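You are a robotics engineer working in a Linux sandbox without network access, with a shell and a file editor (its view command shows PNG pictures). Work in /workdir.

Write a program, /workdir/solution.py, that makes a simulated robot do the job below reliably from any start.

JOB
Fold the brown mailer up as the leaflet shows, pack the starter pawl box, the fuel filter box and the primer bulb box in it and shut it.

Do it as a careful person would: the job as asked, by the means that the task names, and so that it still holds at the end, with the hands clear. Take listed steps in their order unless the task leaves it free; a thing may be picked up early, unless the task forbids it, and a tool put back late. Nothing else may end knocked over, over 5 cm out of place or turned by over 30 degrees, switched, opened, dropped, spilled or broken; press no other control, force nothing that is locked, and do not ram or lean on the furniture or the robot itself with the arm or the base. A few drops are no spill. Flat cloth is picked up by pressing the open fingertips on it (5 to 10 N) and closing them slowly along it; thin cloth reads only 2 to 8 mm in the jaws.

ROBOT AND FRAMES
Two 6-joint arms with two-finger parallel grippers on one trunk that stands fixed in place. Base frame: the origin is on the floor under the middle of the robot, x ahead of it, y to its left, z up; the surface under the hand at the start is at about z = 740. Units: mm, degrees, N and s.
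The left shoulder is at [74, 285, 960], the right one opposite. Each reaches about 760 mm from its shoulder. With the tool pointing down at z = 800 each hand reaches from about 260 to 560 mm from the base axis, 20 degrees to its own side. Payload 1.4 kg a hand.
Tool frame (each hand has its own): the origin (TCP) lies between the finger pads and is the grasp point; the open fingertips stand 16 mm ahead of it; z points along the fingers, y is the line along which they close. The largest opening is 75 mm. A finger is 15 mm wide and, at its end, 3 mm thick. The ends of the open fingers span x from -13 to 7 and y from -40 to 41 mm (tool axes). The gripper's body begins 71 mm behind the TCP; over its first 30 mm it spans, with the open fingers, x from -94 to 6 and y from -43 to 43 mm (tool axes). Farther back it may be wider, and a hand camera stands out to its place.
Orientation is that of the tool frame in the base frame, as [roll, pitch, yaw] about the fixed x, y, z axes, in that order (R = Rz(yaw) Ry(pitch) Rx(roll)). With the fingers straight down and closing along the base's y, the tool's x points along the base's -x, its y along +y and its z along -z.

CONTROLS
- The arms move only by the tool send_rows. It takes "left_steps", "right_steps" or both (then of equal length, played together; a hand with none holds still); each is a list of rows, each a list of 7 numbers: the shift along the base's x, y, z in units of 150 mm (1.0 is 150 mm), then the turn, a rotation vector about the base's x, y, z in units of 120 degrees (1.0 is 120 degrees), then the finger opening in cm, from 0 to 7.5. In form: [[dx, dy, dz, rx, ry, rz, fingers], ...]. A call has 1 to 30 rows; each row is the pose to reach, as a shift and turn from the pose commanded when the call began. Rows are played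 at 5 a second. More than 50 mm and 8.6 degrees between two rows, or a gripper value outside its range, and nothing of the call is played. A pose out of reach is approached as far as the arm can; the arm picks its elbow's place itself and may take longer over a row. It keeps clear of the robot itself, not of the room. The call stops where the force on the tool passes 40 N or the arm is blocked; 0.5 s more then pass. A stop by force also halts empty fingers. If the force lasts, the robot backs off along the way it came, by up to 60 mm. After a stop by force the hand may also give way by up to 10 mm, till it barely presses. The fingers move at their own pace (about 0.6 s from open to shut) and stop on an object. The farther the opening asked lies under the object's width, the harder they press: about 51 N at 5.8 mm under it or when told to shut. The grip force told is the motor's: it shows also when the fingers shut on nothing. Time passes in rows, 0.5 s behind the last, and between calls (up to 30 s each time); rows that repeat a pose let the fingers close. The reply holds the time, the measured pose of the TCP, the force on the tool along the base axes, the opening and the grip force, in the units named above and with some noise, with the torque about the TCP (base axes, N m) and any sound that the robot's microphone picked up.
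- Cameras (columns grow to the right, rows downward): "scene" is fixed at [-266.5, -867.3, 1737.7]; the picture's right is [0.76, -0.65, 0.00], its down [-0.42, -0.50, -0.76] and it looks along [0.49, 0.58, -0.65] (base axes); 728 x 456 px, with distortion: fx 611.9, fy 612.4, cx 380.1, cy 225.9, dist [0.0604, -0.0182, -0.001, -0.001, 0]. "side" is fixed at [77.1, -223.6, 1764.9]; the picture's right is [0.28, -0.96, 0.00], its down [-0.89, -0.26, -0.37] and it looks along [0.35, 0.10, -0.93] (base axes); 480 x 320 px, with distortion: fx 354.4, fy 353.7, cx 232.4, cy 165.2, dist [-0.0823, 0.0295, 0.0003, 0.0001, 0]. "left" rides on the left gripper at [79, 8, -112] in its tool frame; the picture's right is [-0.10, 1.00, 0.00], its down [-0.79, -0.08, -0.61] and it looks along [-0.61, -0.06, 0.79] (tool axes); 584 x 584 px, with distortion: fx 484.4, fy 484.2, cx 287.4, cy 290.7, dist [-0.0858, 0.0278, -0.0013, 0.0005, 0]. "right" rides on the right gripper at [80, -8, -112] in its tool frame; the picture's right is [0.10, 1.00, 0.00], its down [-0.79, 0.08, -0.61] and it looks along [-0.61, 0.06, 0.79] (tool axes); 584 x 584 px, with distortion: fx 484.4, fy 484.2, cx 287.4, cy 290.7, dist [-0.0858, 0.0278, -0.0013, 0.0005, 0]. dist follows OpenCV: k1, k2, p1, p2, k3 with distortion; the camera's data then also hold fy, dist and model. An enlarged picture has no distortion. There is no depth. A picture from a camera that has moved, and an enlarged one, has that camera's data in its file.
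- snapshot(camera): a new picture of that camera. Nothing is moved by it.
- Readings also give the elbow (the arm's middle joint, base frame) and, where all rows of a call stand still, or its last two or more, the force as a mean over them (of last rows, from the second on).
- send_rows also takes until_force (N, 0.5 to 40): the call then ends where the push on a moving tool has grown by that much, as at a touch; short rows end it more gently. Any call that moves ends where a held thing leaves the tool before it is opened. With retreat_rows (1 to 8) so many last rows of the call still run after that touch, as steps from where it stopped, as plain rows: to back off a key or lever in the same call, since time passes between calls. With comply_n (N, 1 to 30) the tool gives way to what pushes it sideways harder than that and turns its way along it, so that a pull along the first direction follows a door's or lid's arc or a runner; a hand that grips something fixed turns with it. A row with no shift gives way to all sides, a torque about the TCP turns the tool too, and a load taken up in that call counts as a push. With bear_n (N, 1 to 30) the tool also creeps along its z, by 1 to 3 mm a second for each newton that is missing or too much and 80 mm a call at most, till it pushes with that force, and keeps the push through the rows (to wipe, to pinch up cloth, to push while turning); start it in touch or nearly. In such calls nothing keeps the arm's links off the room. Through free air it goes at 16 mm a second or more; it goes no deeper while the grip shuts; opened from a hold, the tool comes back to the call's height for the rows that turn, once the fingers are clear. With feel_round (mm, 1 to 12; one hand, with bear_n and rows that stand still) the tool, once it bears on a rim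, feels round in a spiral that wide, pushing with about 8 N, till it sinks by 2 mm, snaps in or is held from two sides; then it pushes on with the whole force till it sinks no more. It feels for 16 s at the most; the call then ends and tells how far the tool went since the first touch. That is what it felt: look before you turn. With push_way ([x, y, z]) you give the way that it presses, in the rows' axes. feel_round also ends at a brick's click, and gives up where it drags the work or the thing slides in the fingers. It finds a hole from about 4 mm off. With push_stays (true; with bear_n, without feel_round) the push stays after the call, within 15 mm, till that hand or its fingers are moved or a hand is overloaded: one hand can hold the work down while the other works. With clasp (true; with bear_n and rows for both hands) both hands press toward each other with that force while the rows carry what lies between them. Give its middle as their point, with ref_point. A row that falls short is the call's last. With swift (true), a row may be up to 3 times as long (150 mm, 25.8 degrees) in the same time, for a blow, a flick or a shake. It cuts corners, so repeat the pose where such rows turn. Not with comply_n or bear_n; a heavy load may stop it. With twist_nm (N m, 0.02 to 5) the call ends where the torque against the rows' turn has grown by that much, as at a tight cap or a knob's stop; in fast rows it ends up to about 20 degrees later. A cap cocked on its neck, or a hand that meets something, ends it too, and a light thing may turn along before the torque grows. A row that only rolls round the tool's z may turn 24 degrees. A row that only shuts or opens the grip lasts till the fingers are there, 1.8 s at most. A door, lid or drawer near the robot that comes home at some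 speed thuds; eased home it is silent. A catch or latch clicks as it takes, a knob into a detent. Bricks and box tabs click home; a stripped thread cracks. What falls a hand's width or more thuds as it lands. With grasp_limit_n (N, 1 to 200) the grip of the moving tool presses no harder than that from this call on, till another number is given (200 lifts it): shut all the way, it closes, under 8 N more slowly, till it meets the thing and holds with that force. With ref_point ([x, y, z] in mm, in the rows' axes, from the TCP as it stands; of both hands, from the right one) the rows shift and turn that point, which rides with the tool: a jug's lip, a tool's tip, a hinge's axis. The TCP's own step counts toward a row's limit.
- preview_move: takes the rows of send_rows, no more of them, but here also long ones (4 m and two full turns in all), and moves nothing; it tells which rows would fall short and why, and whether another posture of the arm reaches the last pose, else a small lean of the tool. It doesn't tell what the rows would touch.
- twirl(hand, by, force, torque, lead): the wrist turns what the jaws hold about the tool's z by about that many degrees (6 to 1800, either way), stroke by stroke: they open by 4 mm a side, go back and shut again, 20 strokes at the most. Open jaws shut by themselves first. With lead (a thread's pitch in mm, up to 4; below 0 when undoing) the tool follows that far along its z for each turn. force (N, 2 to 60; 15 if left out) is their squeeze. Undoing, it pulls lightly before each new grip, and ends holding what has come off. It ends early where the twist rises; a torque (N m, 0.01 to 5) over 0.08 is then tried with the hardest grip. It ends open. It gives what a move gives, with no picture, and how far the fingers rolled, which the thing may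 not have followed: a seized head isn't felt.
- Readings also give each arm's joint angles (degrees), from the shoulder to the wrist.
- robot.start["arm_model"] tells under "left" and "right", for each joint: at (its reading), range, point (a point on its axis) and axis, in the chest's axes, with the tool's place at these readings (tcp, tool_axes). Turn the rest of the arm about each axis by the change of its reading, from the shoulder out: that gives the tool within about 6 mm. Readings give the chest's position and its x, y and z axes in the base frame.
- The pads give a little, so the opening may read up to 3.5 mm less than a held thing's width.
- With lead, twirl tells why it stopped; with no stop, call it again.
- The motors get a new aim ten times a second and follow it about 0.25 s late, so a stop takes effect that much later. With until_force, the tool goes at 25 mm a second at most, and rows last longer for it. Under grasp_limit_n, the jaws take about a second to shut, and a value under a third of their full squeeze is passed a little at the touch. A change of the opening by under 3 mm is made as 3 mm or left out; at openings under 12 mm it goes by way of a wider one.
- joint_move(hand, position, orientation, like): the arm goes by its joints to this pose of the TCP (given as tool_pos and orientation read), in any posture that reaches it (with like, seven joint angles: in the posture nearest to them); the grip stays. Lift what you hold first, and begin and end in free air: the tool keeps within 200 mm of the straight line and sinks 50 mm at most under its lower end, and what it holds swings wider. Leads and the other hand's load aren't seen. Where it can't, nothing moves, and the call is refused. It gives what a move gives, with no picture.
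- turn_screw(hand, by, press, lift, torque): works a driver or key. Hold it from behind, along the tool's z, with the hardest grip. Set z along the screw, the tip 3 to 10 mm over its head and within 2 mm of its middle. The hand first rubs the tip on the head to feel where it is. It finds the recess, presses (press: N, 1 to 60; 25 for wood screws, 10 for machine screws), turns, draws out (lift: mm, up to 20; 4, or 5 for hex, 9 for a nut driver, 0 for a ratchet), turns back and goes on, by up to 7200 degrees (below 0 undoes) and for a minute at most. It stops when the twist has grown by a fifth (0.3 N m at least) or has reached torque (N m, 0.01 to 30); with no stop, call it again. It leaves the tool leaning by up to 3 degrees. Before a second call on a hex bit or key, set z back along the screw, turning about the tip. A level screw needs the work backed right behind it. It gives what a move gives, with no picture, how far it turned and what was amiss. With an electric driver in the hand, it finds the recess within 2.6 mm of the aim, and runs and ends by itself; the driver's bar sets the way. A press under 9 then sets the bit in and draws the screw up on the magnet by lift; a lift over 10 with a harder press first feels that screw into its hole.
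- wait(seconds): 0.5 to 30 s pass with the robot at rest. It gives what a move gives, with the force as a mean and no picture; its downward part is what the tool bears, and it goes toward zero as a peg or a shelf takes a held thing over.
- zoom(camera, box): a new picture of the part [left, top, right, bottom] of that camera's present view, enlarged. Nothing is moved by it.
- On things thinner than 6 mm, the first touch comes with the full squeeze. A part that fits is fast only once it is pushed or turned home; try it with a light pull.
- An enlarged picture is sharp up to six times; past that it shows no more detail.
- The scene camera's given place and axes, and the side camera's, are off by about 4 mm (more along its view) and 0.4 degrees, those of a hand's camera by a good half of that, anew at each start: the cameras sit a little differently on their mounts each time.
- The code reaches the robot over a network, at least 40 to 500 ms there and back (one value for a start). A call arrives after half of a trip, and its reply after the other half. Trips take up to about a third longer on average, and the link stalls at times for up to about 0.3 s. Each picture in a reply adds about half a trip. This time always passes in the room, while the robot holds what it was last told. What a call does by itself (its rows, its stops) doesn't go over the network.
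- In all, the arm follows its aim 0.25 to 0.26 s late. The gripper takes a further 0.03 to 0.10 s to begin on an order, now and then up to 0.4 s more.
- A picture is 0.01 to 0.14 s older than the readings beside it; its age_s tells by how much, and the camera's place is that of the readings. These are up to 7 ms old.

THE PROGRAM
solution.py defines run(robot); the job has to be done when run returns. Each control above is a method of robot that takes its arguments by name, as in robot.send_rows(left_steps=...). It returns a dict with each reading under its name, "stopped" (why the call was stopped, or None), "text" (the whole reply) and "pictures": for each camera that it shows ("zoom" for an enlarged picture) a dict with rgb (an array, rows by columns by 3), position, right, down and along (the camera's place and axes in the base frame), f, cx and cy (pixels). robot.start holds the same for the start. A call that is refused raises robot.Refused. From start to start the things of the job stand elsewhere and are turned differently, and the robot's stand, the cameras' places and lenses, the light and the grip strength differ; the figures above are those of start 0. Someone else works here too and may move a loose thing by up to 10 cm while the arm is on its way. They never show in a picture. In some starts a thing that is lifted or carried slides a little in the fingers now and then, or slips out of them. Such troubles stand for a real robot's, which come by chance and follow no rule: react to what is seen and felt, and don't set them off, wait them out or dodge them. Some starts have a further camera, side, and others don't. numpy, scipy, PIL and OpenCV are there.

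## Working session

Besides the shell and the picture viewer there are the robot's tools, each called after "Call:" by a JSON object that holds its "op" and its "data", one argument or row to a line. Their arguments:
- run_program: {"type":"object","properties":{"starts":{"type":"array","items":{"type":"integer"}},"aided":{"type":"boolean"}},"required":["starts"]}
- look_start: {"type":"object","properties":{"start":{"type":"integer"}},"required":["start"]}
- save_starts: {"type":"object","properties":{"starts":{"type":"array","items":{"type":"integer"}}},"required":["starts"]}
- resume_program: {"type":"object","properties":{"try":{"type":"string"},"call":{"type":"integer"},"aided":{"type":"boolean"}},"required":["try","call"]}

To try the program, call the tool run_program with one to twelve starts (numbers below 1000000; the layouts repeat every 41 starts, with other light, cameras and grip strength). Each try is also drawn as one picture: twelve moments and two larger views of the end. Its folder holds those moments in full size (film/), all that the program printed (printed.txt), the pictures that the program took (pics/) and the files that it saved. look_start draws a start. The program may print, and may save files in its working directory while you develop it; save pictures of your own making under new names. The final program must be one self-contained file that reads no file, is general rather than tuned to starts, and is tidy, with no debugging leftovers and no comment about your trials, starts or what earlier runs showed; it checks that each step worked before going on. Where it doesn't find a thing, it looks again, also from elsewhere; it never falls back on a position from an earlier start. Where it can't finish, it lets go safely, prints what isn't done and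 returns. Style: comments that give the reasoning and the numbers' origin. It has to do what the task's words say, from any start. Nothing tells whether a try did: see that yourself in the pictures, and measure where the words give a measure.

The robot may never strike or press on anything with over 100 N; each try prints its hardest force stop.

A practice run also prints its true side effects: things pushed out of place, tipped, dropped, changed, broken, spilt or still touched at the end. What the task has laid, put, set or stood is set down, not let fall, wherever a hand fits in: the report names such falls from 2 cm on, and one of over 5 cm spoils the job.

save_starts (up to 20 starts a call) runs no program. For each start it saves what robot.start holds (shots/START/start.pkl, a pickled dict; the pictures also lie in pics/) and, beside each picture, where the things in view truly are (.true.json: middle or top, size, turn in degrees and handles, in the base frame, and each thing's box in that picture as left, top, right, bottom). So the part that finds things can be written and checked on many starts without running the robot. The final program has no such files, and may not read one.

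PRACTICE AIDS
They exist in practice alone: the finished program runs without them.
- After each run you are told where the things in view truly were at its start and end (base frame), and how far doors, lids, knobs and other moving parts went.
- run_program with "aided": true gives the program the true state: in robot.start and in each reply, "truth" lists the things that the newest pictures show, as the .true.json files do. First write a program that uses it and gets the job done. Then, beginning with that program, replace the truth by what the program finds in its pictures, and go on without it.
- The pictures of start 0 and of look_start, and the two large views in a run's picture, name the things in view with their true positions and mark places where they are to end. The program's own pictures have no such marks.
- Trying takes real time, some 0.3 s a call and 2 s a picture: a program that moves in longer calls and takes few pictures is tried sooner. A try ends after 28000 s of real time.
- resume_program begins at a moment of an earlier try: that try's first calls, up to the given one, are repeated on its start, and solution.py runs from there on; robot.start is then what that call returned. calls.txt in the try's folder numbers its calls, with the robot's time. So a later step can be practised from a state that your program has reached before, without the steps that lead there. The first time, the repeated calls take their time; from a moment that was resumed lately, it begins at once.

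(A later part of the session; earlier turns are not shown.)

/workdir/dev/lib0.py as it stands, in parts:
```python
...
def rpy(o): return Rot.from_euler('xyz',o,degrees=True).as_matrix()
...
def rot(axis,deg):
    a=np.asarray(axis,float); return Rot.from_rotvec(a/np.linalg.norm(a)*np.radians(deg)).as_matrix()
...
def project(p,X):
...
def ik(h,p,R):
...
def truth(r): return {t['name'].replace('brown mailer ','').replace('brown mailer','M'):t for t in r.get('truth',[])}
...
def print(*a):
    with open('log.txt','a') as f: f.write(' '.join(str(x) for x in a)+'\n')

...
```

View /tmp/m.png

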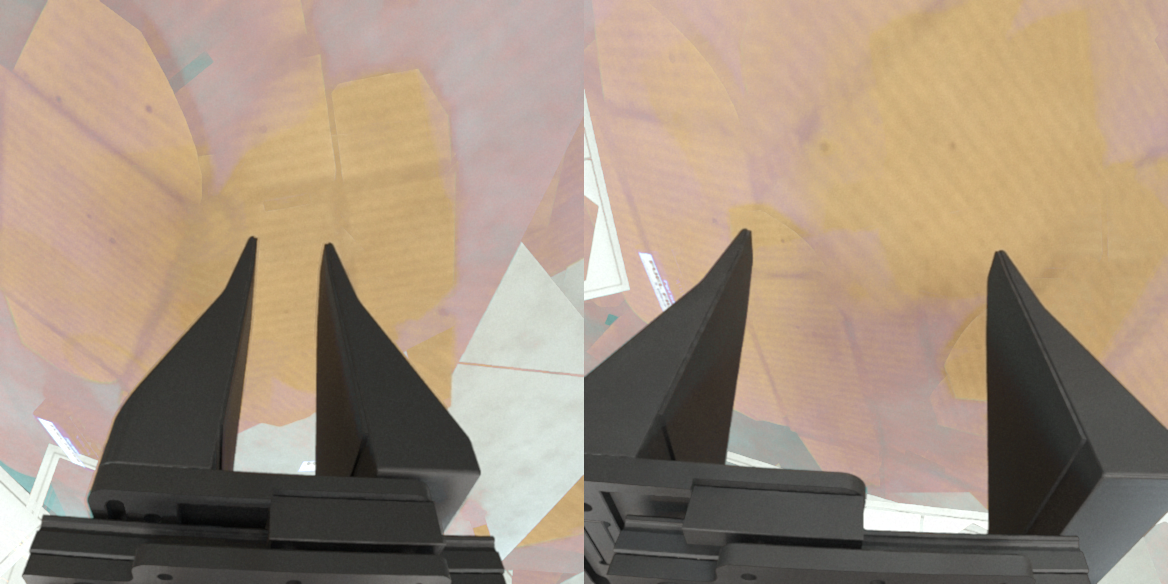

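```bash
cd /workdir; cat > dev/vis.py <<'EOF'
import numpy as np, cv2
from scipy.spatial.transform import Rotation as Rot
from scipy.optimize import least_squares
from scipy.spatial import cKDTree
from lib0 import *
HALF=[(0,-108.5),(5.3,-110),(9.2,-113.8),(10.7,-119.2),(95.3,-119.2),(95.3,-117.5),(122.2,-115.2),(146.8,-101.2),(146.8,-63.6),(143.3,-59.8),(95.3,-59.8),(95.3,-56.8),(98,-56.8),(103.3,-57.8),(161.8,-57.6),(161.8,-53.7),(228.7,-50.7),(228.7,-40.5),(231.4,-38.6),(231.4,-20.4),(228.7,-18.6),
(228.7,18.6),(231.4,20.4),(231.4,38.6),(228.7,40.5),(228.7,50.7),(161.8,53.7),(161.8,57.6),(103.3,57.8),(98,56.8),(95.3,56.8),(95.3,59.8),(143.3,59.8),(146.8,63.6),(146.8,101.2),(122.2,115.2),(95.3,117.5),(95.3,120),(87.6,120),(87.6,122.2),(95.3,123.3),(105.3,127.7),(114.5,134.2),(123.1,142.8),(132,154.4),(140.8,168.7),(140.8,203.2),(87.8,222.2),(87.8,229),(82.5,229),(82.5,264.2),(81.2,272.2),(76.3,279.4),(68.8,284.1),(61.3,285.5),(0,285.5)]
def loops(half=HALF):
    h=np.array(half,float); out=[np.vstack([h,h[-2:0:-1]*[-1,1]])]
    for su in (-1,1):
        for sv in (-1,1):
            q=np.array([(88.9,17.9),(88.9,41.4),(93.5,41.4),(93.5,17.9)])*[su,sv]
            out.append(q if su*sv>0 else q[::-1])
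    return out
def samples(step=0.5,half=HALF):
    P=[];N=[];I=[]
    for li,L in enumerate(loops(half)):
        for j,(a,b) in enumerate(zip(L,np.roll(L,-1,0))):
            d=np.linalg.norm(b-a); n=max(1,int(round(d/step))); t=(np.arange(n)+.5)/n
            P.append(a+t[:,None]*(b-a)); N.append(np.tile([(b-a)[1]/d,-(b-a)[0]/d],(n,1))); I+= [(li,j)]*n
    return np.vstack(P),np.vstack(N),np.array(I)
SP,SN,SI=samples(); TREE=cKDTree(np.hstack([SP,6*SN]))
def rays(p,px):
    K=np.array([[p['f'],0,p['cx']],[0,p.get('fy',p['f']),p['cy']],[0,0,1]])
    n=cv2.undistortPointsIter(np.asarray(px,float).reshape(-1,1,2),K,np.array(p.get('dist',[0]*5),float),None,None,(3,20,1e-6)).reshape(-1,2)
    return np.c_[n,np.ones(len(n))]
def campose(p): 
    U,_,V=np.linalg.svd(np.array([p['right'],p['down'],p['along']],float).T)
    return np.array(p['position'],float),U@V
def finger_mask(p,tp,tR,o):
    m=np.zeros(p['rgb'].shape[:2],np.uint8)
    for s in (-1,1):
        V=np.array([(x,s*(o/2+y),z) for x,ys,z in ((4,(0,3),16),(-4,(0,3),16),(7,(0,28),-56),(-60,(0,20),-56)) for y in ys])
        cv2.fillConvexPoly(m,cv2.convexHull(project(p,tp+V@tR.T).astype(np.int32)),1)
    m[445:]=1
    return cv2.dilate(m,np.ones((17,17),np.uint8))
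def cardness(rgb):
    f=cv2.GaussianBlur(rgb.astype(np.float32),(0,0),0.8)
    return f[...,0]-f[...,2], f
def contour(p,mask=None):
    c,f=cardness(p['rgb']); s=f.sum(2)+30
    chroma=c/s
    cand=(chroma>0.12)&(f[...,0]>70)
    level=np.median(c[cand]) if cand.any() else 80
    card=((chroma>0.6*np.median(chroma[cand]))&(c>0.4*level)).astype(np.uint8)
    cs,_=cv2.findContours(card,cv2.RETR_LIST,cv2.CHAIN_APPROX_NONE)
    px=np.vstack([x[:,0] for x in cs if len(x)>15]).astype(np.float32)
    g=cv2.GaussianBlur(c,(0,0),1.0); gx=cv2.Sobel(g,cv2.CV_32F,1,0)/8; gy=cv2.Sobel(g,cv2.CV_32F,0,1)/8
    xi,yi=px.astype(int).T; G=np.c_[gx[yi,xi],gy[yi,xi]]; mag=np.linalg.norm(G,axis=1)
    H,W=c.shape; ok=(mag>level*0.06)&(xi>4)&(yi>4)&(xi<W-5)&(yi<H-5)
    if mask is not None: ok&=mask[yi,xi]==0
    px=px[ok]; n=-G[ok]/mag[ok,None]
    # sub-pixel: steepest fall of the red channel
    t=np.arange(-3,3.01,0.5,dtype=np.float32); X=px[:,None]+t[None,:,None]*n[:,None]
    pr=cv2.remap(f[...,0],X[...,0],X[...,1],cv2.INTER_LINEAR); d=np.maximum(pr[:,:-1]-pr[:,1:],0)**3+1e-6
    off=(d*(t[:-1]+.25)).sum(1)/d.sum(1)
    return px+off[:,None]*n,n
def onplane(C,R,r,z=3):
    d=r@R.T; k=(z-C[2])/d[:,2]; return C[:2]+k[:,None]*d[:,:2],k
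def fit_flat(p,px,n,C0,R0,sig=(15,np.radians(5)),scales=(25,15,10,6,4,2,1,.6,.5,.5)):
    """camera pose (blank frame) from contour points"""
    r=rays(p,px); r2=rays(p,px+np.c_[-n[:,1],n[:,0]]); x=np.zeros(6)
    piv=np.array([0,0,150.])
    def pose(x):
        R=Rot.from_rotvec(x[3:]).as_matrix()@R0; return C0+R0@piv+x[:3]-R@piv,R
    for s in scales:
        C,R=pose(x); a,k=onplane(C,R,r); b,_=onplane(C,R,r2); t=b-a; t/=np.linalg.norm(t,axis=1)[:,None]
        nn=np.c_[-t[:,1],t[:,0]]
        _,i=TREE.query(np.hstack([a,6*nn])); ok=(k>0)&(k<800)&((nn*SN[i]).sum(1)>.7)&(np.linalg.norm(a-SP[i],axis=1)<3*s+1)
        if ok.sum()<30: return None
        wt=200/k[ok]
        def res(x):
            a,_=onplane(*pose(x),r[ok]); return ((a-SP[i[ok]])*SN[i[ok]]).sum(1)*wt
        e=res(x); w=1/np.sqrt(1+(e/s)**2)/s/3
        J=np.stack([(res(x+d*1e-5)-e)/1e-5 for d in np.eye(6)],1)*w[:,None]
        Pr=np.diag([1/sig[0]**2]*3+[1/sig[1]**2]*3); H=J.T@J+Pr
        x=x-np.linalg.solve(H,J.T@(e*w)+Pr@x)
    C,R=pose(x)
    return dict(C=C,R=R,n=int((abs(e)<1).sum()),tot=len(px),rms=np.sqrt(np.mean(np.minimum(e,1)**2)),cov=np.linalg.inv(H),e=e/wt,i=i[ok],r=r[ok])
EOF
cat > dev/cal1.py <<'EOF'
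import sys; sys.path.insert(0,'/workdir/dev')
from vis import *
from builtins import print
out=[];ims=[]
for run in sys.argv[1:]:
  L=pickle.load(open(f'runs/{run}/rec.pkl','rb'))
  m=truth(L[0][2])['M']; c=np.array(m['centre'][:2]+[740.]); M=rot([0,0,1],m['yaw'])
  for n,k,r in L:
    if 'clock' in r: last=r
    if n=='cmd': cmd=k
    if n=='snapshot' and k['camera']!='scene':
        h=k['camera']; p=r['pictures'][h]; tR=rpy(last[h+'_orientation']); tp=np.array(last[h+'_tool_pos'])
        mask=finger_mask(p,tp,tR,last[h+'_opening']); px,nn=contour(p,mask); C,R=campose(p)
        f=fit_flat(p,px,nn,M.T@(C-c),M.T@R)
        if f is None: print('fail'); continue
        dR=M@f['R']@R.T; tpt=c+M@f['C']+dR@(tp-C)
        q=np.array(last[h+'_joint angles'])[[0,1,3,4,5,6]]
        print(h[0],f['n'],f['tot'],round(f['rms'],2),'dp',tpt-tp,'dr',np.degrees(Rot.from_matrix(dR).as_rotvec()),'tool',tR.T@np.degrees(Rot.from_matrix(dR).as_rotvec()),'q',q.round(),'qe',q-ik(h,*cmd[h]))
        out.append(dict(run=run,h=h,f=f,tp=tp,tR=tR,C=C,R=R,q=q,c=c,M=M,cmd=cmd[h]))
        im=p['rgb'][:,:,::-1].copy(); im[mask>0]//=2
        p2=dict(p,position=f['C'],right=f['R'][:,0],down=f['R'][:,1],along=f['R'][:,2])
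        X=np.c_[SP,np.full(len(SP),3)]; X=X[(X-f['C'])@f['R'][:,2]>60]
        for x,y in project(p2,X[::4]):
            if 0<x<584 and 0<y<584: cv2.circle(im,(int(x),int(y)),2,(255,0,0),-1)
        ims.append(cv2.resize(im,(200,200),interpolation=cv2.INTER_AREA))
pickle.dump(out,open('dev/cal.pkl','wb'))
ims=(ims+[ims[0]*0]*32)[:32]
cv2.imwrite('/tmp/m.png',np.vstack([np.hstack(ims[i:i+8]) for i in range(0,32,8)]))
EOF
python3 dev/cal1.py 012_start19 012_start14 | head -32
```

```text
l 838 898 0.34 dp [ 9.7  1.1 -2.4] dr [ 6.8  3.9 -4.3] tool [3.8 1.9 7.9] q [ 45.  30. 112.  35. 124. -89.] qe [-0.3 -0.8  0.   0.3 -0.6  0.4]
l 1274 1275 0.16 dp [ 9.5  8.2 -0.8] dr [ 4.9  1.9 -5.6] tool [0.6 3.6 6.8] q [ 43.  25. 121.  25. 102. -32.] qe [ 0.1  1.  -0.6  0.9  0.6 -0.5]
l 828 1030 0.26 dp [-4.1  6.1 -0. ] dr [ 2.5  3.3 -5.7] tool [-3.4 -1.6  6. ] q [21. 53. 59. 75. 98. 85.] qe [ 0.3 -0.7  0.4 -0.6  0.7 -0.4]
l 1141 1214 0.31 dp [-0.8  8.5  0.9] dr [ 2.1  2.9 -5.8] tool [-3.   1.5  6. ] q [ 20.  17. 111.  54.  93.  42.] qe [ 0.4  0.8 -0.7  0.8  0.6  0.8]
l 450 493 0.11 dp [ 7.3  7.3 -4.3] dr [ 5.5  1.9 -5. ] tool [1.9 3.4 6.6] q [ 36.  41.  74.  48. 102. -54.] qe [-0.3 -0.9  0.5  0.5  0.5  0.3]
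l 997 1017 0.27 dp [-5.7  4.9 -1.6] dr [ 2.   2.8 -5.7] tool [-3.7  0.5  5.6] q [ 9. 36. 98. 44. 87. 60.] qe [ 0.3  1.1 -0.5  0.8  0.7 -0.4]
l 693 735 0.38 dp [ 9.   8.  -6.5] dr [ 4.1  0.1 -4.9] tool [1.4 3.9 5. ] q [ 38.  22. 100.  44.  78. -47.] qe [-0.2  0.9  0.1 -0.9  0.5  0.5]
l 1018 1045 0.33 dp [8.5 9.1 2.7] dr [ 1.3  2.3 -5.7] tool [-1.6  2.6  5.5] q [ 32.  35. 107.  52.  88.   6.] qe [ 0.2 -1.  -0.1 -0.9 -0.5 -0.7]
l 843 1118 0.33 dp [6.8 8.3 6. ] dr [ 2.   4.3 -5.5] tool [-2.2  2.2  6.5] q [ 30.  45.  86.  66. 107.  25.] qe [ 0.1 -0.7  0.3 -0.6 -0.6 -0.4]
l 899 954 0.38 dp [11.8  2.2  1.4] dr [ 4.2  3.5 -4.9] tool [1.8 3.4 6.2] q [ 46.  27. 115.  55. 111. -56.] qe [-0.3  0.9 -0.3  0.6 -0.5  0.1]
l 929 946 0.25 dp [-2.6  9.5 -8. ] dr [ 4.7  2.1 -5.1] tool [-3.8  0.9  6.1] q [ 22.  36. 105.  17.  91.  54.] qe [ 0.2  0.5 -0.3  0.4 -0.6 -0.5]
l 481 492 0.29 dp [ 5.8 17.9 -9. ] dr [ 4.7  0.2 -5. ] tool [-3.9  1.3  5.5] q [38. 39. 98. 23. 83. 46.] qe [-0.3 -0.7  0.4 -0.4  0.4  0.4]
l 913 923 0.13 dp [-2.6  5.3 -2. ] dr [ 1.2  0.6 -5.5] tool [-3.   0.4  4.8] q [11. 57. 50. 81. 71. 46.] qe [ 0.  -1.1  1.3 -1.1  0.8 -0.6]
l 1087 1178 0.53 dp [ 7.4  5.2 -5.4] dr [ 6.   1.1 -4.4] tool [2.7 2.7 6.5] q [ 35.   3. 152.  -7.  97. -67.] qe [-0.2  0.8 -0.2  0.5  0.7  0.5]
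l 801 835 0.41 dp [13.8  6.2  1.5] dr [ 4.3  2.3 -5.4] tool [1.2 3.  6.5] q [ 51.  26. 125.  35. 108. -48.] qe [-0.4 -1.   1.  -1.  -0.5 -0.6]
l 685 695 0.26 dp [ 3.   7.9 -5.3] dr [ 3.1  0.3 -5.2] tool [-1.2  3.3  5. ] q [19. 40. 81. 46. 71. -7.] qe [ 0.2 -0.6  0.   0.8  0.6 -0.8]
r 1264 1265 0.15 dp [ 6.8 -5.3 -0.5] dr [-2.7 -0.8  2.6] tool [ 0.7  2.8 -2.5] q [ 34.  37.  82.  62.  88. -58.] qe [-0.1 -0.4  0.4 -0.6  0.3  0.3]
r 308 308 0.16 dp [ 8.4 -5.   0.1] dr [-3.5 -1.8  1.9] tool [-0.3  3.2 -3. ] q [ 54.  47.  83.  38. 106. -77.] qe [-0.1 -1.1  0.4  0.3 -0.4  0.8]
r 890 893 0.2 dp [ 4.3 -0.4 -3.3] dr [-3.4 -0.7  1.6] tool [-2.1  2.1 -2.4] q [  26.   41.   97.   20.   75. -104.] qe [0.3 0.1 0.4 0.1 0.7 0.4]
r 1110 1132 0.22 dp [ 5.5 -5.7  0.6] dr [-3.5  0.2  1.5] tool [-0.1  2.3 -3. ] q [ 36.  19. 110.  27. 106. -55.] qe [-0.1  0.8  0.2 -0.4 -0.3 -0.5]
r 1074 1117 0.28 dp [ 5.6 -2.3  3.3] dr [-3.   0.1  2.6] tool [ 0.7  2.3 -3.2] q [ 35.  38.  80.  59. 110. -53.] qe [ 0.3 -1.2  1.2 -0.7 -0.4 -0.3]
r 1058 1059 0.2 dp [ 6.  -6.4 -1. ] dr [-3.8 -1.   1.1] tool [-0.   2.8 -2.9] q [ 43.  36. 109.   7.  99. -61.] qe [-0.5 -0.1 -0.6  0.4  0.4  0.2]
r 1328 1562 0.72 dp [ 4.7 -2.7 -0.1] dr [-3.  -0.1  2.2] tool [-0.6  2.2 -2.9] q [ 29.  39. 100.  26.  92. -72.] qe [ 0.  -0.7  0.7 -0.8  0.4 -0. ]
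r 581 582 0.11 dp [-2.8  0.7 -8.6] dr [-3.  -0.9  1.9] tool [ 2.3 -2.1 -1.9] q [27. 59. 58. 51. 64. 74.] qe [-0.2  1.6 -1.3  1.3  0.6 -0.7]
r 975 1013 0.35 dp [-0.1 -5.2 -0.9] dr [-3.2  0.2  2.3] tool [ 2.7 -0.2 -2.8] q [ 32.  41.  91.  44. 105.  30.] qe [-0.3  0.4  0.2  0.2 -0.5  0.4]
r 421 421 0.13 dp [-4.2  2.  -4.4] dr [-2.3 -1.3  2.9] tool [ 2.9 -1.2 -2.3] q [18. 59. 73. 56. 56. 42.] qe [ 0.3 -0.9  0.5 -0.2  0.6 -0.2]
r 724 726 0.17 dp [ 7.1 -3.6  4.8] dr [-2.1 -0.9  2.3] tool [ 1.9  0.9 -2.4] q [ 34.  69.  41.  67. 100. -24.] qe [-0.2  1.6 -2.   1.4 -0.5  0.5]
r 824 868 0.33 dp [-2.5 -0.5 -2.8] dr [-3.1 -0.   2.9] tool [ 3.  -0.6 -2.9] q [27. 56. 50. 75. 94. 34.] qe [ 0.4  1.   0.2  0.2  0.4 -0.4]
r 880 913 0.27 dp [ 3.9 -6.3 -3.9] dr [-2.8 -1.1  2.5] tool [ 1.7  2.8 -2.2] q [ 35.  62.  40.  78.  76. -34.] qe [-0.3 -0.7  0.  -0.2  0.2  0.2]
r 1104 1131 0.26 dp [ 0.4 -3.7 -1.7] dr [-2.8 -0.   2.5] tool [ 2.5 -0.8 -2.7] q [ 35.  47.  70.  66. 104.  38.] qe [-0.1  0.9 -0.1 -0.6 -0.3 -0.5]
r 918 957 0.18 dp [ 6.5 -0.3 -2.5] dr [-2.8 -1.   3. ] tool [-1.6  2.9 -2.7] q [ 35.  48.  63.  71.  82. -98.] qe [ 0.4 -1.3  1.2 -0.8  0.5  0.4]
r 671 743 0.27 dp [ 9.2 -6.6 -2.9] dr [-3.7 -1.8  1.1] tool [-1.1  2.5 -3.3] q [ 54.  33. 119. -10.  95. -77.] qe [-0.3 -0.2 -0.3  0.5 -0.8 -0.4]Exception ignored on flushing sys.stdout:
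BrokenPipeError: [Errno 32] Broken pipe
```

View /tmp/m.png

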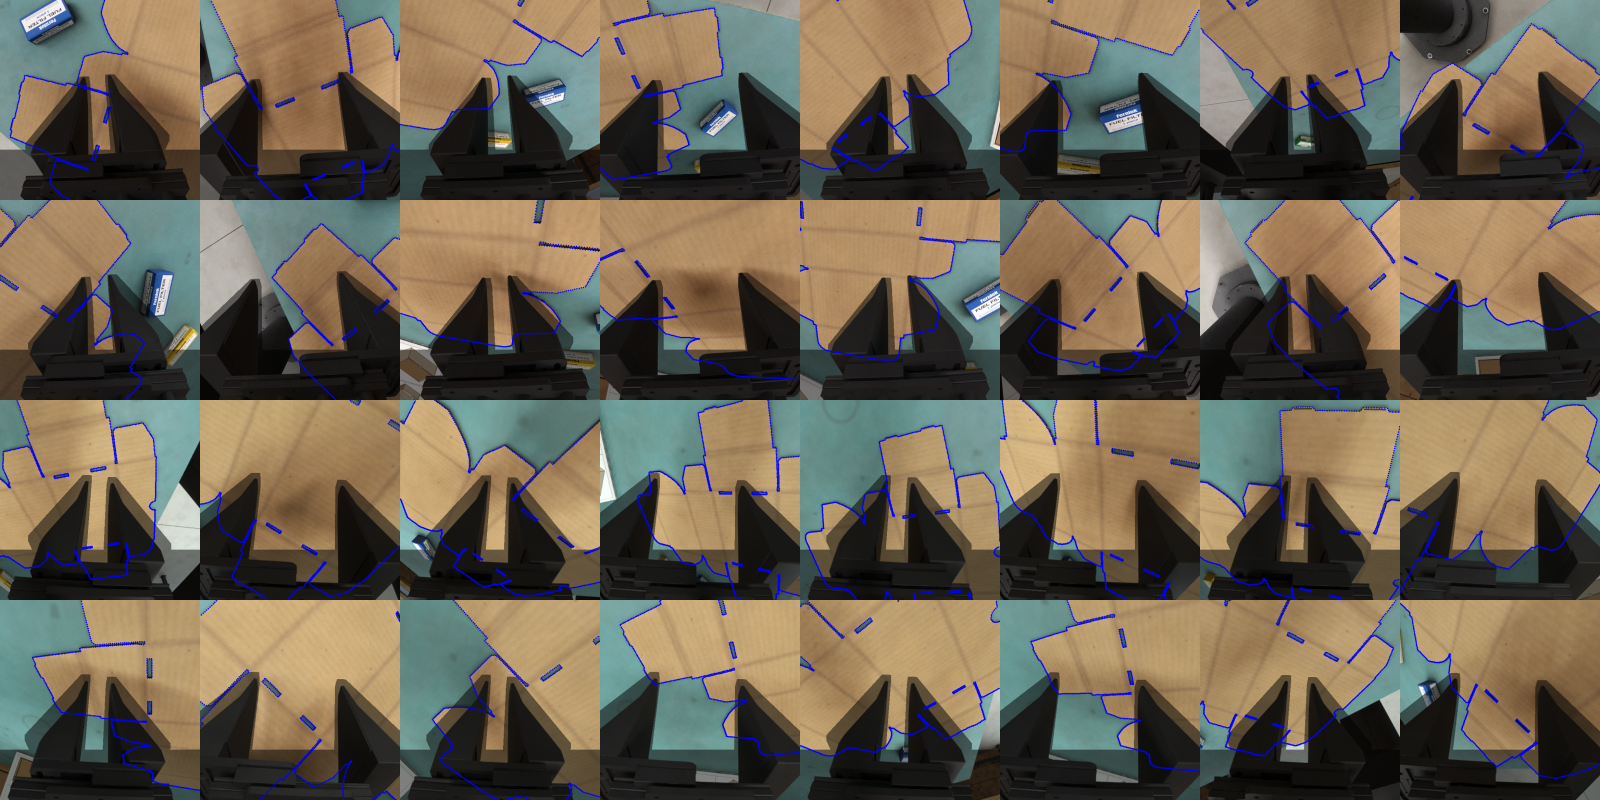

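```bash
cd /workdir; ls; ls dev runs; cat dev/lib0.py; cat dev/vis.py; cat dev/cal1.py; cat dev/common.py; cat dev/mont.py
```

```text
dev
pics
runs
shots
solution.py
start0
dev:
cal.pkl
cal1.py
common.py
geo.py
lib0.py
mont.py
rect.png
show.sh
vis.py

runs:
002_start0
003_start2
004_start12
005_start19
006_start19
007_start19
008_start19
009_start19
010_start19
011_start19
012_start14
012_start19
import numpy as np, time, cv2, json, pickle
from scipy.spatial.transform import Rotation as Rot
np.set_printoptions(precision=1, suppress=True, linewidth=200)
def rpy(o): return Rot.from_euler('xyz',o,degrees=True).as_matrix()
def torpy(R): return Rot.from_matrix(R).as_euler('xyz',degrees=True)
def rot(axis,deg):
    a=np.asarray(axis,float); return Rot.from_rotvec(a/np.linalg.norm(a)*np.radians(deg)).as_matrix()
DOWN=np.diag([-1.,1,-1])
def down(yaw): return rot([0,0,1],yaw)@DOWN
def project(p,X):
    X=np.asarray(X,float)
    R=np.array([p['right'],p['down'],p['along']],float)
    c=(X-np.array(p['position'],float))@R.T
    x=c[...,0]/c[...,2]; y=c[...,1]/c[...,2]
    d=p.get('dist')
    if d is not None:
        k1,k2,p1,p2,k3=d
        r2=x*x+y*y; g=1+k1*r2+k2*r2**2+k3*r2**3
        x,y=x*g+2*p1*x*y+p2*(r2+2*x*x), y*g+p1*(r2+2*y*y)+2*p2*x*y
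    return np.stack([p['f']*x+p['cx'],p.get('fy',p['f'])*y+p['cy']],-1)
class Bot:
    def __init__(s,robot):
        s.r=robot; s.M=np.eye(3); s.last=robot.start; s.cmd={}; s.open={}
        for h in ('left','right'):
            s.cmd[h]=s.read(h); s.open[h]=s.last[h+'_opening']
    def read(s,h): return np.array(s.last[h+'_tool_pos'],float), rpy(s.last[h+'_orientation'])
    def move(s,n=None,step=30,turn=7,hold=0,say=True,kw={},**tg):
        # tg: hand -> (pos,R,opening) or list of them
        paths={}
        for h,t in tg.items():
            paths[h]=t if isinstance(t,list) else [t]
        K=max(len(p) for p in paths.values())
        seq={h:[] for h in paths}; cur={h:(s.cmd[h][0],s.cmd[h][1],s.open[h]) for h in paths}
        for k in range(K):
            nxt={}
            for h,p in paths.items():
                t=p[min(k,len(p)-1)]; t=tuple(t)+(None,)*(3-len(t))
                nxt[h]=tuple(cur[h][i] if t[i] is None else (np.asarray(t[i],float) if i<2 else t[i]) for i in range(3))
            m=n or max(1,max(int(np.ceil(max(np.linalg.norm(nxt[h][0]-cur[h][0])/step,np.degrees(Rot.from_matrix(nxt[h][1]@cur[h][1].T).magnitude())/turn))) for h in paths))
            for h in paths:
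                rv=Rot.from_matrix(nxt[h][1]@cur[h][1].T).as_rotvec()
                for i in range(1,m+1):
                    f=i/m
                    seq[h].append((cur[h][0]+f*(nxt[h][0]-cur[h][0]),Rot.from_rotvec(rv*f).as_matrix()@cur[h][1],nxt[h][2]))
            cur=nxt
        for h in seq: seq[h]+= [seq[h][-1]]*hold
        N=len(next(iter(seq.values())))
        for a in range(0,N,30):
            rows={}
            for h in seq:
                p0,R0=s.cmd[h]
                rows[h+'_steps']=[[float(x) for x in (*((p-p0)/150),*(np.degrees(Rot.from_matrix(R@R0.T).as_rotvec())/120),min(7.5,o/10))] for p,R,o in seq[h][a:a+30]]
            t=time.time(); s.last=s.r.send_rows(**rows,**kw)
            for h in seq:
                p,R,o=seq[h][min(a+30,N)-1]; s.cmd[h]=(p,R); s.open[h]=o
            notes=[l for l in s.last['text'].split('\n') if not l.startswith(('clock','left_','right_','chest','left joints','right joints'))]
            if notes: print('  NOTE',notes)
            if s.last['stopped'] or any('out of reach' in l for l in notes):
                for h in ('left','right'):
                    if (s.last['stopped'] and h in seq) or any(l.startswith(h+' hand out') for l in notes): s.cmd[h]=s.read(h)
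                break
        if say: s.report(tg.keys())
        return s.last
    def report(s,hands):
        for h in hands:
            p,R=s.read(h)
            print(f"{s.last['clock']} {h[0]} err {s.M.T@(p-s.cmd[h][0])} F {s.M.T@s.last[h+'_ft_force']} o {s.last[h+'_opening']}", angles(s.last) if 'truth' in s.last else '')
    def zoom(s,cam,X,half):
        P=s.r.start['pictures'][cam]; c=project(P,X); H,W=P['rgb'].shape[:2]
        hw=half*W/H
        c=np.clip(c,[hw,half],[W-hw,H-half])
        return s.r.zoom(camera=cam,box=[int(c[0]-hw),int(c[1]-half),int(c[0]+hw),int(c[1]+half)])
def ik(h,p,R):
    sg=1 if h=='left' else -1
    W=np.asarray(p,float)-44*R[:,0]-166.3*R[:,2]-[60,300*sg,960]
    a=np.arctan2(W[1],W[0]); e=np.array([np.cos(a),np.sin(a),0]); n=np.array([-e[1],e[0],0])
    z=R[:,2]; q5=np.arcsin(np.clip(z@n,-1,1)); phi=np.arctan2(-z@e,-z[2])
    d=-np.sin(phi)*e-np.cos(phi)*np.array([0,0,1.])
    J=W-74*d; r=J@e-20; zz=J[2]; L=np.hypot(r,zz); l1=264; l2=np.hypot(245,60)
    if L>l1+l2: return None
    q2=np.arctan2(r,zz)-np.arccos((l1*l1+L*L-l2*l2)/(2*l1*L))
    bend=np.pi-np.arccos((l1*l1+l2*l2-L*L)/(2*l1*l2))
    q3=bend+np.arctan2(60,245)
    q4=phi-q2-q3+np.pi
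    x0=-np.cross(d,n)*-1
    x0=np.cross(n,d)
    q6=np.arctan2(np.cross(x0,R[:,0])@z,x0@R[:,0])
    q=np.degrees([a,q2,q3,q4,q5,q6])
    return np.array([-sg*q[0],q[1],q[2],q[3],90+sg*q[4],-sg*q[5]])
def tool(z,x=None,y=None):
    z=np.asarray(z,float); z=z/np.linalg.norm(z)
    if x is not None:
        x=np.asarray(x,float); x=x-(x@z)*z; x/=np.linalg.norm(x); y=np.cross(z,x)
    else:
        y=np.asarray(y,float); y=y-(y@z)*z; y/=np.linalg.norm(y); x=np.cross(y,z)
    return np.stack([x,y,z],1)
def truth(r): return {t['name'].replace('brown mailer ','').replace('brown mailer','M'):t for t in r.get('truth',[])}
SHORT={'front wall':'F','back wall':'B','lid':'L','tuck flap':'T','right outer wall':'RO','right wall top':'RT','right inner wall':'RI','left outer wall':'LO','left wall top':'LT','left inner wall':'LI','right front ear':'RFe','right back ear':'RBe','left front ear':'LFe','left back ear':'LBe','right lid wing':'Rw','left lid wing':'Lw'}
def angles(r):
    t=truth(r); m=t.get('M',{})
    return f"M {[int(x) for x in m.get('centre',[])]} {m.get('yaw')} t{m.get('tilt')} | "+' '.join(f"{SHORT[k]}={t[k]['now']:.0f}" for k in SHORT if k in t and abs(t[k]['now'])>0.5)+' ?'+','.join(SHORT[k] for k in SHORT if k not in t)
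def print(*a):
    with open('log.txt','a') as f: f.write(' '.join(str(x) for x in a)+'\n')

def frame(b):
    m=truth(b.last)['M']; c=np.array(m['centre'][:2]+[740.]); M=rot([0,0,1],m['yaw']); b.M=M
    return M,(lambda u,v,z: c+M@np.array([u,v,z],float))
def tip(P,R,y=0): return P-R@[0,y,16]
class Rec:
    """Wraps the robot and keeps every call and reply."""
    def __init__(s,robot): s._r=robot; s.start=robot.start; s.Refused=robot.Refused; s.log=[('start',{},robot.start)]
    def __getattr__(s,n):
        def f(**k):
            r=getattr(s._r,n)(**k); s.log.append((n,k,r)); return r
        return f
    def save(s): pickle.dump(s.log,open('rec.pkl','wb'))
import numpy as np, cv2
from scipy.spatial.transform import Rotation as Rot
from scipy.optimize import least_squares
from scipy.spatial import cKDTree
from lib0 import *
HALF=[(0,-108.5),(5.3,-110),(9.2,-113.8),(10.7,-119.2),(95.3,-119.2),(95.3,-117.5),(122.2,-115.2),(146.8,-101.2),(146.8,-63.6),(143.3,-59.8),(95.3,-59.8),(95.3,-56.8),(98,-56.8),(103.3,-57.8),(161.8,-57.6),(161.8,-53.7),(228.7,-50.7),(228.7,-40.5),(231.4,-38.6),(231.4,-20.4),(228.7,-18.6),
(228.7,18.6),(231.4,20.4),(231.4,38.6),(228.7,40.5),(228.7,50.7),(161.8,53.7),(161.8,57.6),(103.3,57.8),(98,56.8),(95.3,56.8),(95.3,59.8),(143.3,59.8),(146.8,63.6),(146.8,101.2),(122.2,115.2),(95.3,117.5),(95.3,120),(87.6,120),(87.6,122.2),(95.3,123.3),(105.3,127.7),(114.5,134.2),(123.1,142.8),(132,154.4),(140.8,168.7),(140.8,203.2),(87.8,222.2),(87.8,229),(82.5,229),(82.5,264.2),(81.2,272.2),(76.3,279.4),(68.8,284.1),(61.3,285.5),(0,285.5)]
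def loops(half=HALF):
    h=np.array(half,float); out=[np.vstack([h,h[-2:0:-1]*[-1,1]])]
    for su in (-1,1):
        for sv in (-1,1):
            q=np.array([(88.9,17.9),(88.9,41.4),(93.5,41.4),(93.5,17.9)])*[su,sv]
            out.append(q if su*sv>0 else q[::-1])
    return out
def samples(step=0.5,half=HALF):
    P=[];N=[];I=[]
    for li,L in enumerate(loops(half)):
        for j,(a,b) in enumerate(zip(L,np.roll(L,-1,0))):
            d=np.linalg.norm(b-a); n=max(1,int(round(d/step))); t=(np.arange(n)+.5)/n
            P.append(a+t[:,None]*(b-a)); N.append(np.tile([(b-a)[1]/d,-(b-a)[0]/d],(n,1))); I+= [(li,j)]*n
    return np.vstack(P),np.vstack(N),np.array(I)
SP,SN,SI=samples(); TREE=cKDTree(np.hstack([SP,6*SN]))
def rays(p,px):
    K=np.array([[p['f'],0,p['cx']],[0,p.get('fy',p['f']),p['cy']],[0,0,1]])
    n=cv2.undistortPointsIter(np.asarray(px,float).reshape(-1,1,2),K,np.array(p.get('dist',[0]*5),float),None,None,(3,20,1e-6)).reshape(-1,2)
    return np.c_[n,np.ones(len(n))]
def campose(p): 
    U,_,V=np.linalg.svd(np.array([p['right'],p['down'],p['along']],float).T)
    return np.array(p['position'],float),U@V
def finger_mask(p,tp,tR,o):
    m=np.zeros(p['rgb'].shape[:2],np.uint8)
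    for s in (-1,1):
        V=np.array([(x,s*(o/2+y),z) for x,ys,z in ((4,(0,3),16),(-4,(0,3),16),(7,(0,28),-56),(-60,(0,20),-56)) for y in ys])
        cv2.fillConvexPoly(m,cv2.convexHull(project(p,tp+V@tR.T).astype(np.int32)),1)
    m[445:]=1
    return cv2.dilate(m,np.ones((17,17),np.uint8))
def cardness(rgb):
    f=cv2.GaussianBlur(rgb.astype(np.float32),(0,0),0.8)
    return f[...,0]-f[...,2], f
def contour(p,mask=None):
    c,f=cardness(p['rgb']); s=f.sum(2)+30
    chroma=c/s
    cand=(chroma>0.12)&(f[...,0]>70)
    level=np.median(c[cand]) if cand.any() else 80
    card=((chroma>0.6*np.median(chroma[cand]))&(c>0.4*level)).astype(np.uint8)
    cs,_=cv2.findContours(card,cv2.RETR_LIST,cv2.CHAIN_APPROX_NONE)
    px=np.vstack([x[:,0] for x in cs if len(x)>15]).astype(np.float32)
    g=cv2.GaussianBlur(c,(0,0),1.0); gx=cv2.Sobel(g,cv2.CV_32F,1,0)/8; gy=cv2.Sobel(g,cv2.CV_32F,0,1)/8
    xi,yi=px.astype(int).T; G=np.c_[gx[yi,xi],gy[yi,xi]]; mag=np.linalg.norm(G,axis=1)
    H,W=c.shape; ok=(mag>level*0.06)&(xi>4)&(yi>4)&(xi<W-5)&(yi<H-5)
    if mask is not None: ok&=mask[yi,xi]==0
    px=px[ok]; n=-G[ok]/mag[ok,None]
    # sub-pixel: steepest fall of the red channel
    t=np.arange(-3,3.01,0.5,dtype=np.float32); X=px[:,None]+t[None,:,None]*n[:,None]
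    pr=cv2.remap(f[...,0],X[...,0],X[...,1],cv2.INTER_LINEAR); d=np.maximum(pr[:,:-1]-pr[:,1:],0)**3+1e-6
    off=(d*(t[:-1]+.25)).sum(1)/d.sum(1)
    return px+off[:,None]*n,n
def onplane(C,R,r,z=3):
    d=r@R.T; k=(z-C[2])/d[:,2]; return C[:2]+k[:,None]*d[:,:2],k
def fit_flat(p,px,n,C0,R0,sig=(15,np.radians(5)),scales=(25,15,10,6,4,2,1,.6,.5,.5)):
    """camera pose (blank frame) from contour points"""
    r=rays(p,px); r2=rays(p,px+np.c_[-n[:,1],n[:,0]]); x=np.zeros(6)
    piv=np.array([0,0,150.])
    def pose(x):
        R=Rot.from_rotvec(x[3:]).as_matrix()@R0; return C0+R0@piv+x[:3]-R@piv,R
    for s in scales:
        C,R=pose(x); a,k=onplane(C,R,r); b,_=onplane(C,R,r2); t=b-a; t/=np.linalg.norm(t,axis=1)[:,None]
        nn=np.c_[-t[:,1],t[:,0]]
        _,i=TREE.query(np.hstack([a,6*nn])); ok=(k>0)&(k<800)&((nn*SN[i]).sum(1)>.7)&(np.linalg.norm(a-SP[i],axis=1)<3*s+1)
        if ok.sum()<30: return None
        wt=200/k[ok]
        def res(x):
            a,_=onplane(*pose(x),r[ok]); return ((a-SP[i[ok]])*SN[i[ok]]).sum(1)*wt
        e=res(x); w=1/np.sqrt(1+(e/s)**2)/s/3
        J=np.stack([(res(x+d*1e-5)-e)/1e-5 for d in np.eye(6)],1)*w[:,None]
        Pr=np.diag([1/sig[0]**2]*3+[1/sig[1]**2]*3); H=J.T@J+Pr
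        x=x-np.linalg.solve(H,J.T@(e*w)+Pr@x)
    C,R=pose(x)
    return dict(C=C,R=R,n=int((abs(e)<1).sum()),tot=len(px),rms=np.sqrt(np.mean(np.minimum(e,1)**2)),cov=np.linalg.inv(H),e=e/wt,i=i[ok],r=r[ok])
import sys; sys.path.insert(0,'/workdir/dev')
from vis import *
from builtins import print
out=[];ims=[]
for run in sys.argv[1:]:
  L=pickle.load(open(f'runs/{run}/rec.pkl','rb'))
  m=truth(L[0][2])['M']; c=np.array(m['centre'][:2]+[740.]); M=rot([0,0,1],m['yaw'])
  for n,k,r in L:
    if 'clock' in r: last=r
    if n=='cmd': cmd=k
    if n=='snapshot' and k['camera']!='scene':
        h=k['camera']; p=r['pictures'][h]; tR=rpy(last[h+'_orientation']); tp=np.array(last[h+'_tool_pos'])
        mask=finger_mask(p,tp,tR,last[h+'_opening']); px,nn=contour(p,mask); C,R=campose(p)
        f=fit_flat(p,px,nn,M.T@(C-c),M.T@R)
        if f is None: print('fail'); continue
        dR=M@f['R']@R.T; tpt=c+M@f['C']+dR@(tp-C)
        q=np.array(last[h+'_joint angles'])[[0,1,3,4,5,6]]
        print(h[0],f['n'],f['tot'],round(f['rms'],2),'dp',tpt-tp,'dr',np.degrees(Rot.from_matrix(dR).as_rotvec()),'tool',tR.T@np.degrees(Rot.from_matrix(dR).as_rotvec()),'q',q.round(),'qe',q-ik(h,*cmd[h]))
        out.append(dict(run=run,h=h,f=f,tp=tp,tR=tR,C=C,R=R,q=q,c=c,M=M,cmd=cmd[h]))
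        im=p['rgb'][:,:,::-1].copy(); im[mask>0]//=2
        p2=dict(p,position=f['C'],right=f['R'][:,0],down=f['R'][:,1],along=f['R'][:,2])
        X=np.c_[SP,np.full(len(SP),3)]; X=X[(X-f['C'])@f['R'][:,2]>60]
        for x,y in project(p2,X[::4]):
            if 0<x<584 and 0<y<584: cv2.circle(im,(int(x),int(y)),2,(255,0,0),-1)
        ims.append(cv2.resize(im,(200,200),interpolation=cv2.INTER_AREA))
pickle.dump(out,open('dev/cal.pkl','wb'))
ims=(ims+[ims[0]*0]*32)[:32]
cv2.imwrite('/tmp/m.png',np.vstack([np.hstack(ims[i:i+8]) for i in range(0,32,8)]))
import pickle, json, glob, numpy as np, cv2
def load_start(i):
    s=pickle.load(open(f'/workdir/shots/{i}/start.pkl','rb'))
    th={}
    for f in glob.glob(f'/workdir/shots/{i}/pics/*.true.json'):
        for t in json.load(open(f))['things']: th[t['name']]=t
    return s,th
def load_pic(path):
    path=path.replace('.png','').replace('.json','')
    p=json.load(open(path+'.json'))
    p['rgb']=cv2.imread(path+'.png')[:,:,::-1].copy()
    return p
def project(p,X):
    X=np.asarray(X,float)
    R=np.array([p['right'],p['down'],p['along']],float)
    c=(X-np.array(p['position'],float))@R.T
    x=c[...,0]/c[...,2]; y=c[...,1]/c[...,2]
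    d=p.get('dist')
    if d is not None:
        k1,k2,p1,p2,k3=d
        r2=x*x+y*y; g=1+k1*r2+k2*r2**2+k3*r2**3
        x,y=x*g+2*p1*x*y+p2*(r2+2*x*x), y*g+p1*(r2+2*y*y)+2*p2*x*y
    return np.stack([p['f']*x+p['cx'],p.get('fy',p['f'])*y+p['cy']],-1)
def rectify(p,c,yaw,ur,vr,s=2,z=743):
    u=np.arange(ur[0],ur[1],1/s); v=np.arange(vr[1],vr[0],-1/s)
    U,V=np.meshgrid(u,v); a=np.radians(yaw)
    X=np.stack([c[0]+U*np.cos(a)-V*np.sin(a),c[1]+U*np.sin(a)+V*np.cos(a),np.full_like(U,z)],-1)
    m=project(p,X).astype(np.float32)
    return cv2.remap(p['rgb'],m[...,0],m[...,1],cv2.INTER_CUBIC)
import sys,glob,cv2,numpy as np,os
# usage: mont.py run cols width [pattern|indices]
run=sys.argv[1]
if run=='last': run=sorted(glob.glob('/workdir/runs/*'),key=os.path.getmtime)[-1]
else: run=sorted(glob.glob(f'/workdir/runs/{run}*'))[0]
cols=int(sys.argv[2]); W=int(sys.argv[3])
fs=sorted(glob.glob(run+'/pics/*.png'))
fs=[f for f in fs if not os.path.basename(f).startswith('000')]
for a in sys.argv[4:]:
    if a=='film': fs=sorted(glob.glob(run+'/film/*.png'))
    elif ':' in a: fs=fs[slice(*[int(x) if x else None for x in a.split(':')])]
    elif a[0].isdigit(): fs=[fs[int(x)] for x in a.split(',') if x]
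    else: fs=[f for f in fs if any(x in os.path.basename(f) for x in a.split(','))]
ims=[]
for f in fs:
    im=cv2.imread(f); im=cv2.resize(im,(W,int(im.shape[0]*W/im.shape[1])),interpolation=cv2.INTER_AREA)
    cv2.putText(im,os.path.basename(f)[:-4],(3,14),0,0.5,(0,255,255),1); ims.append(im)
rows=[]
for i in range(0,len(ims),cols):
    r=ims[i:i+cols]; H=max(x.shape[0] for x in r)
    r=[np.pad(x,((0,H-x.shape[0]),(0,0),(0,0))) for x in r]+[np.zeros((H,W,3),np.uint8)]*(cols-len(r))
    rows.append(np.hstack(r))
cv2.imwrite('/tmp/m.png',np.vstack(rows)); print(run,len(ims))
```

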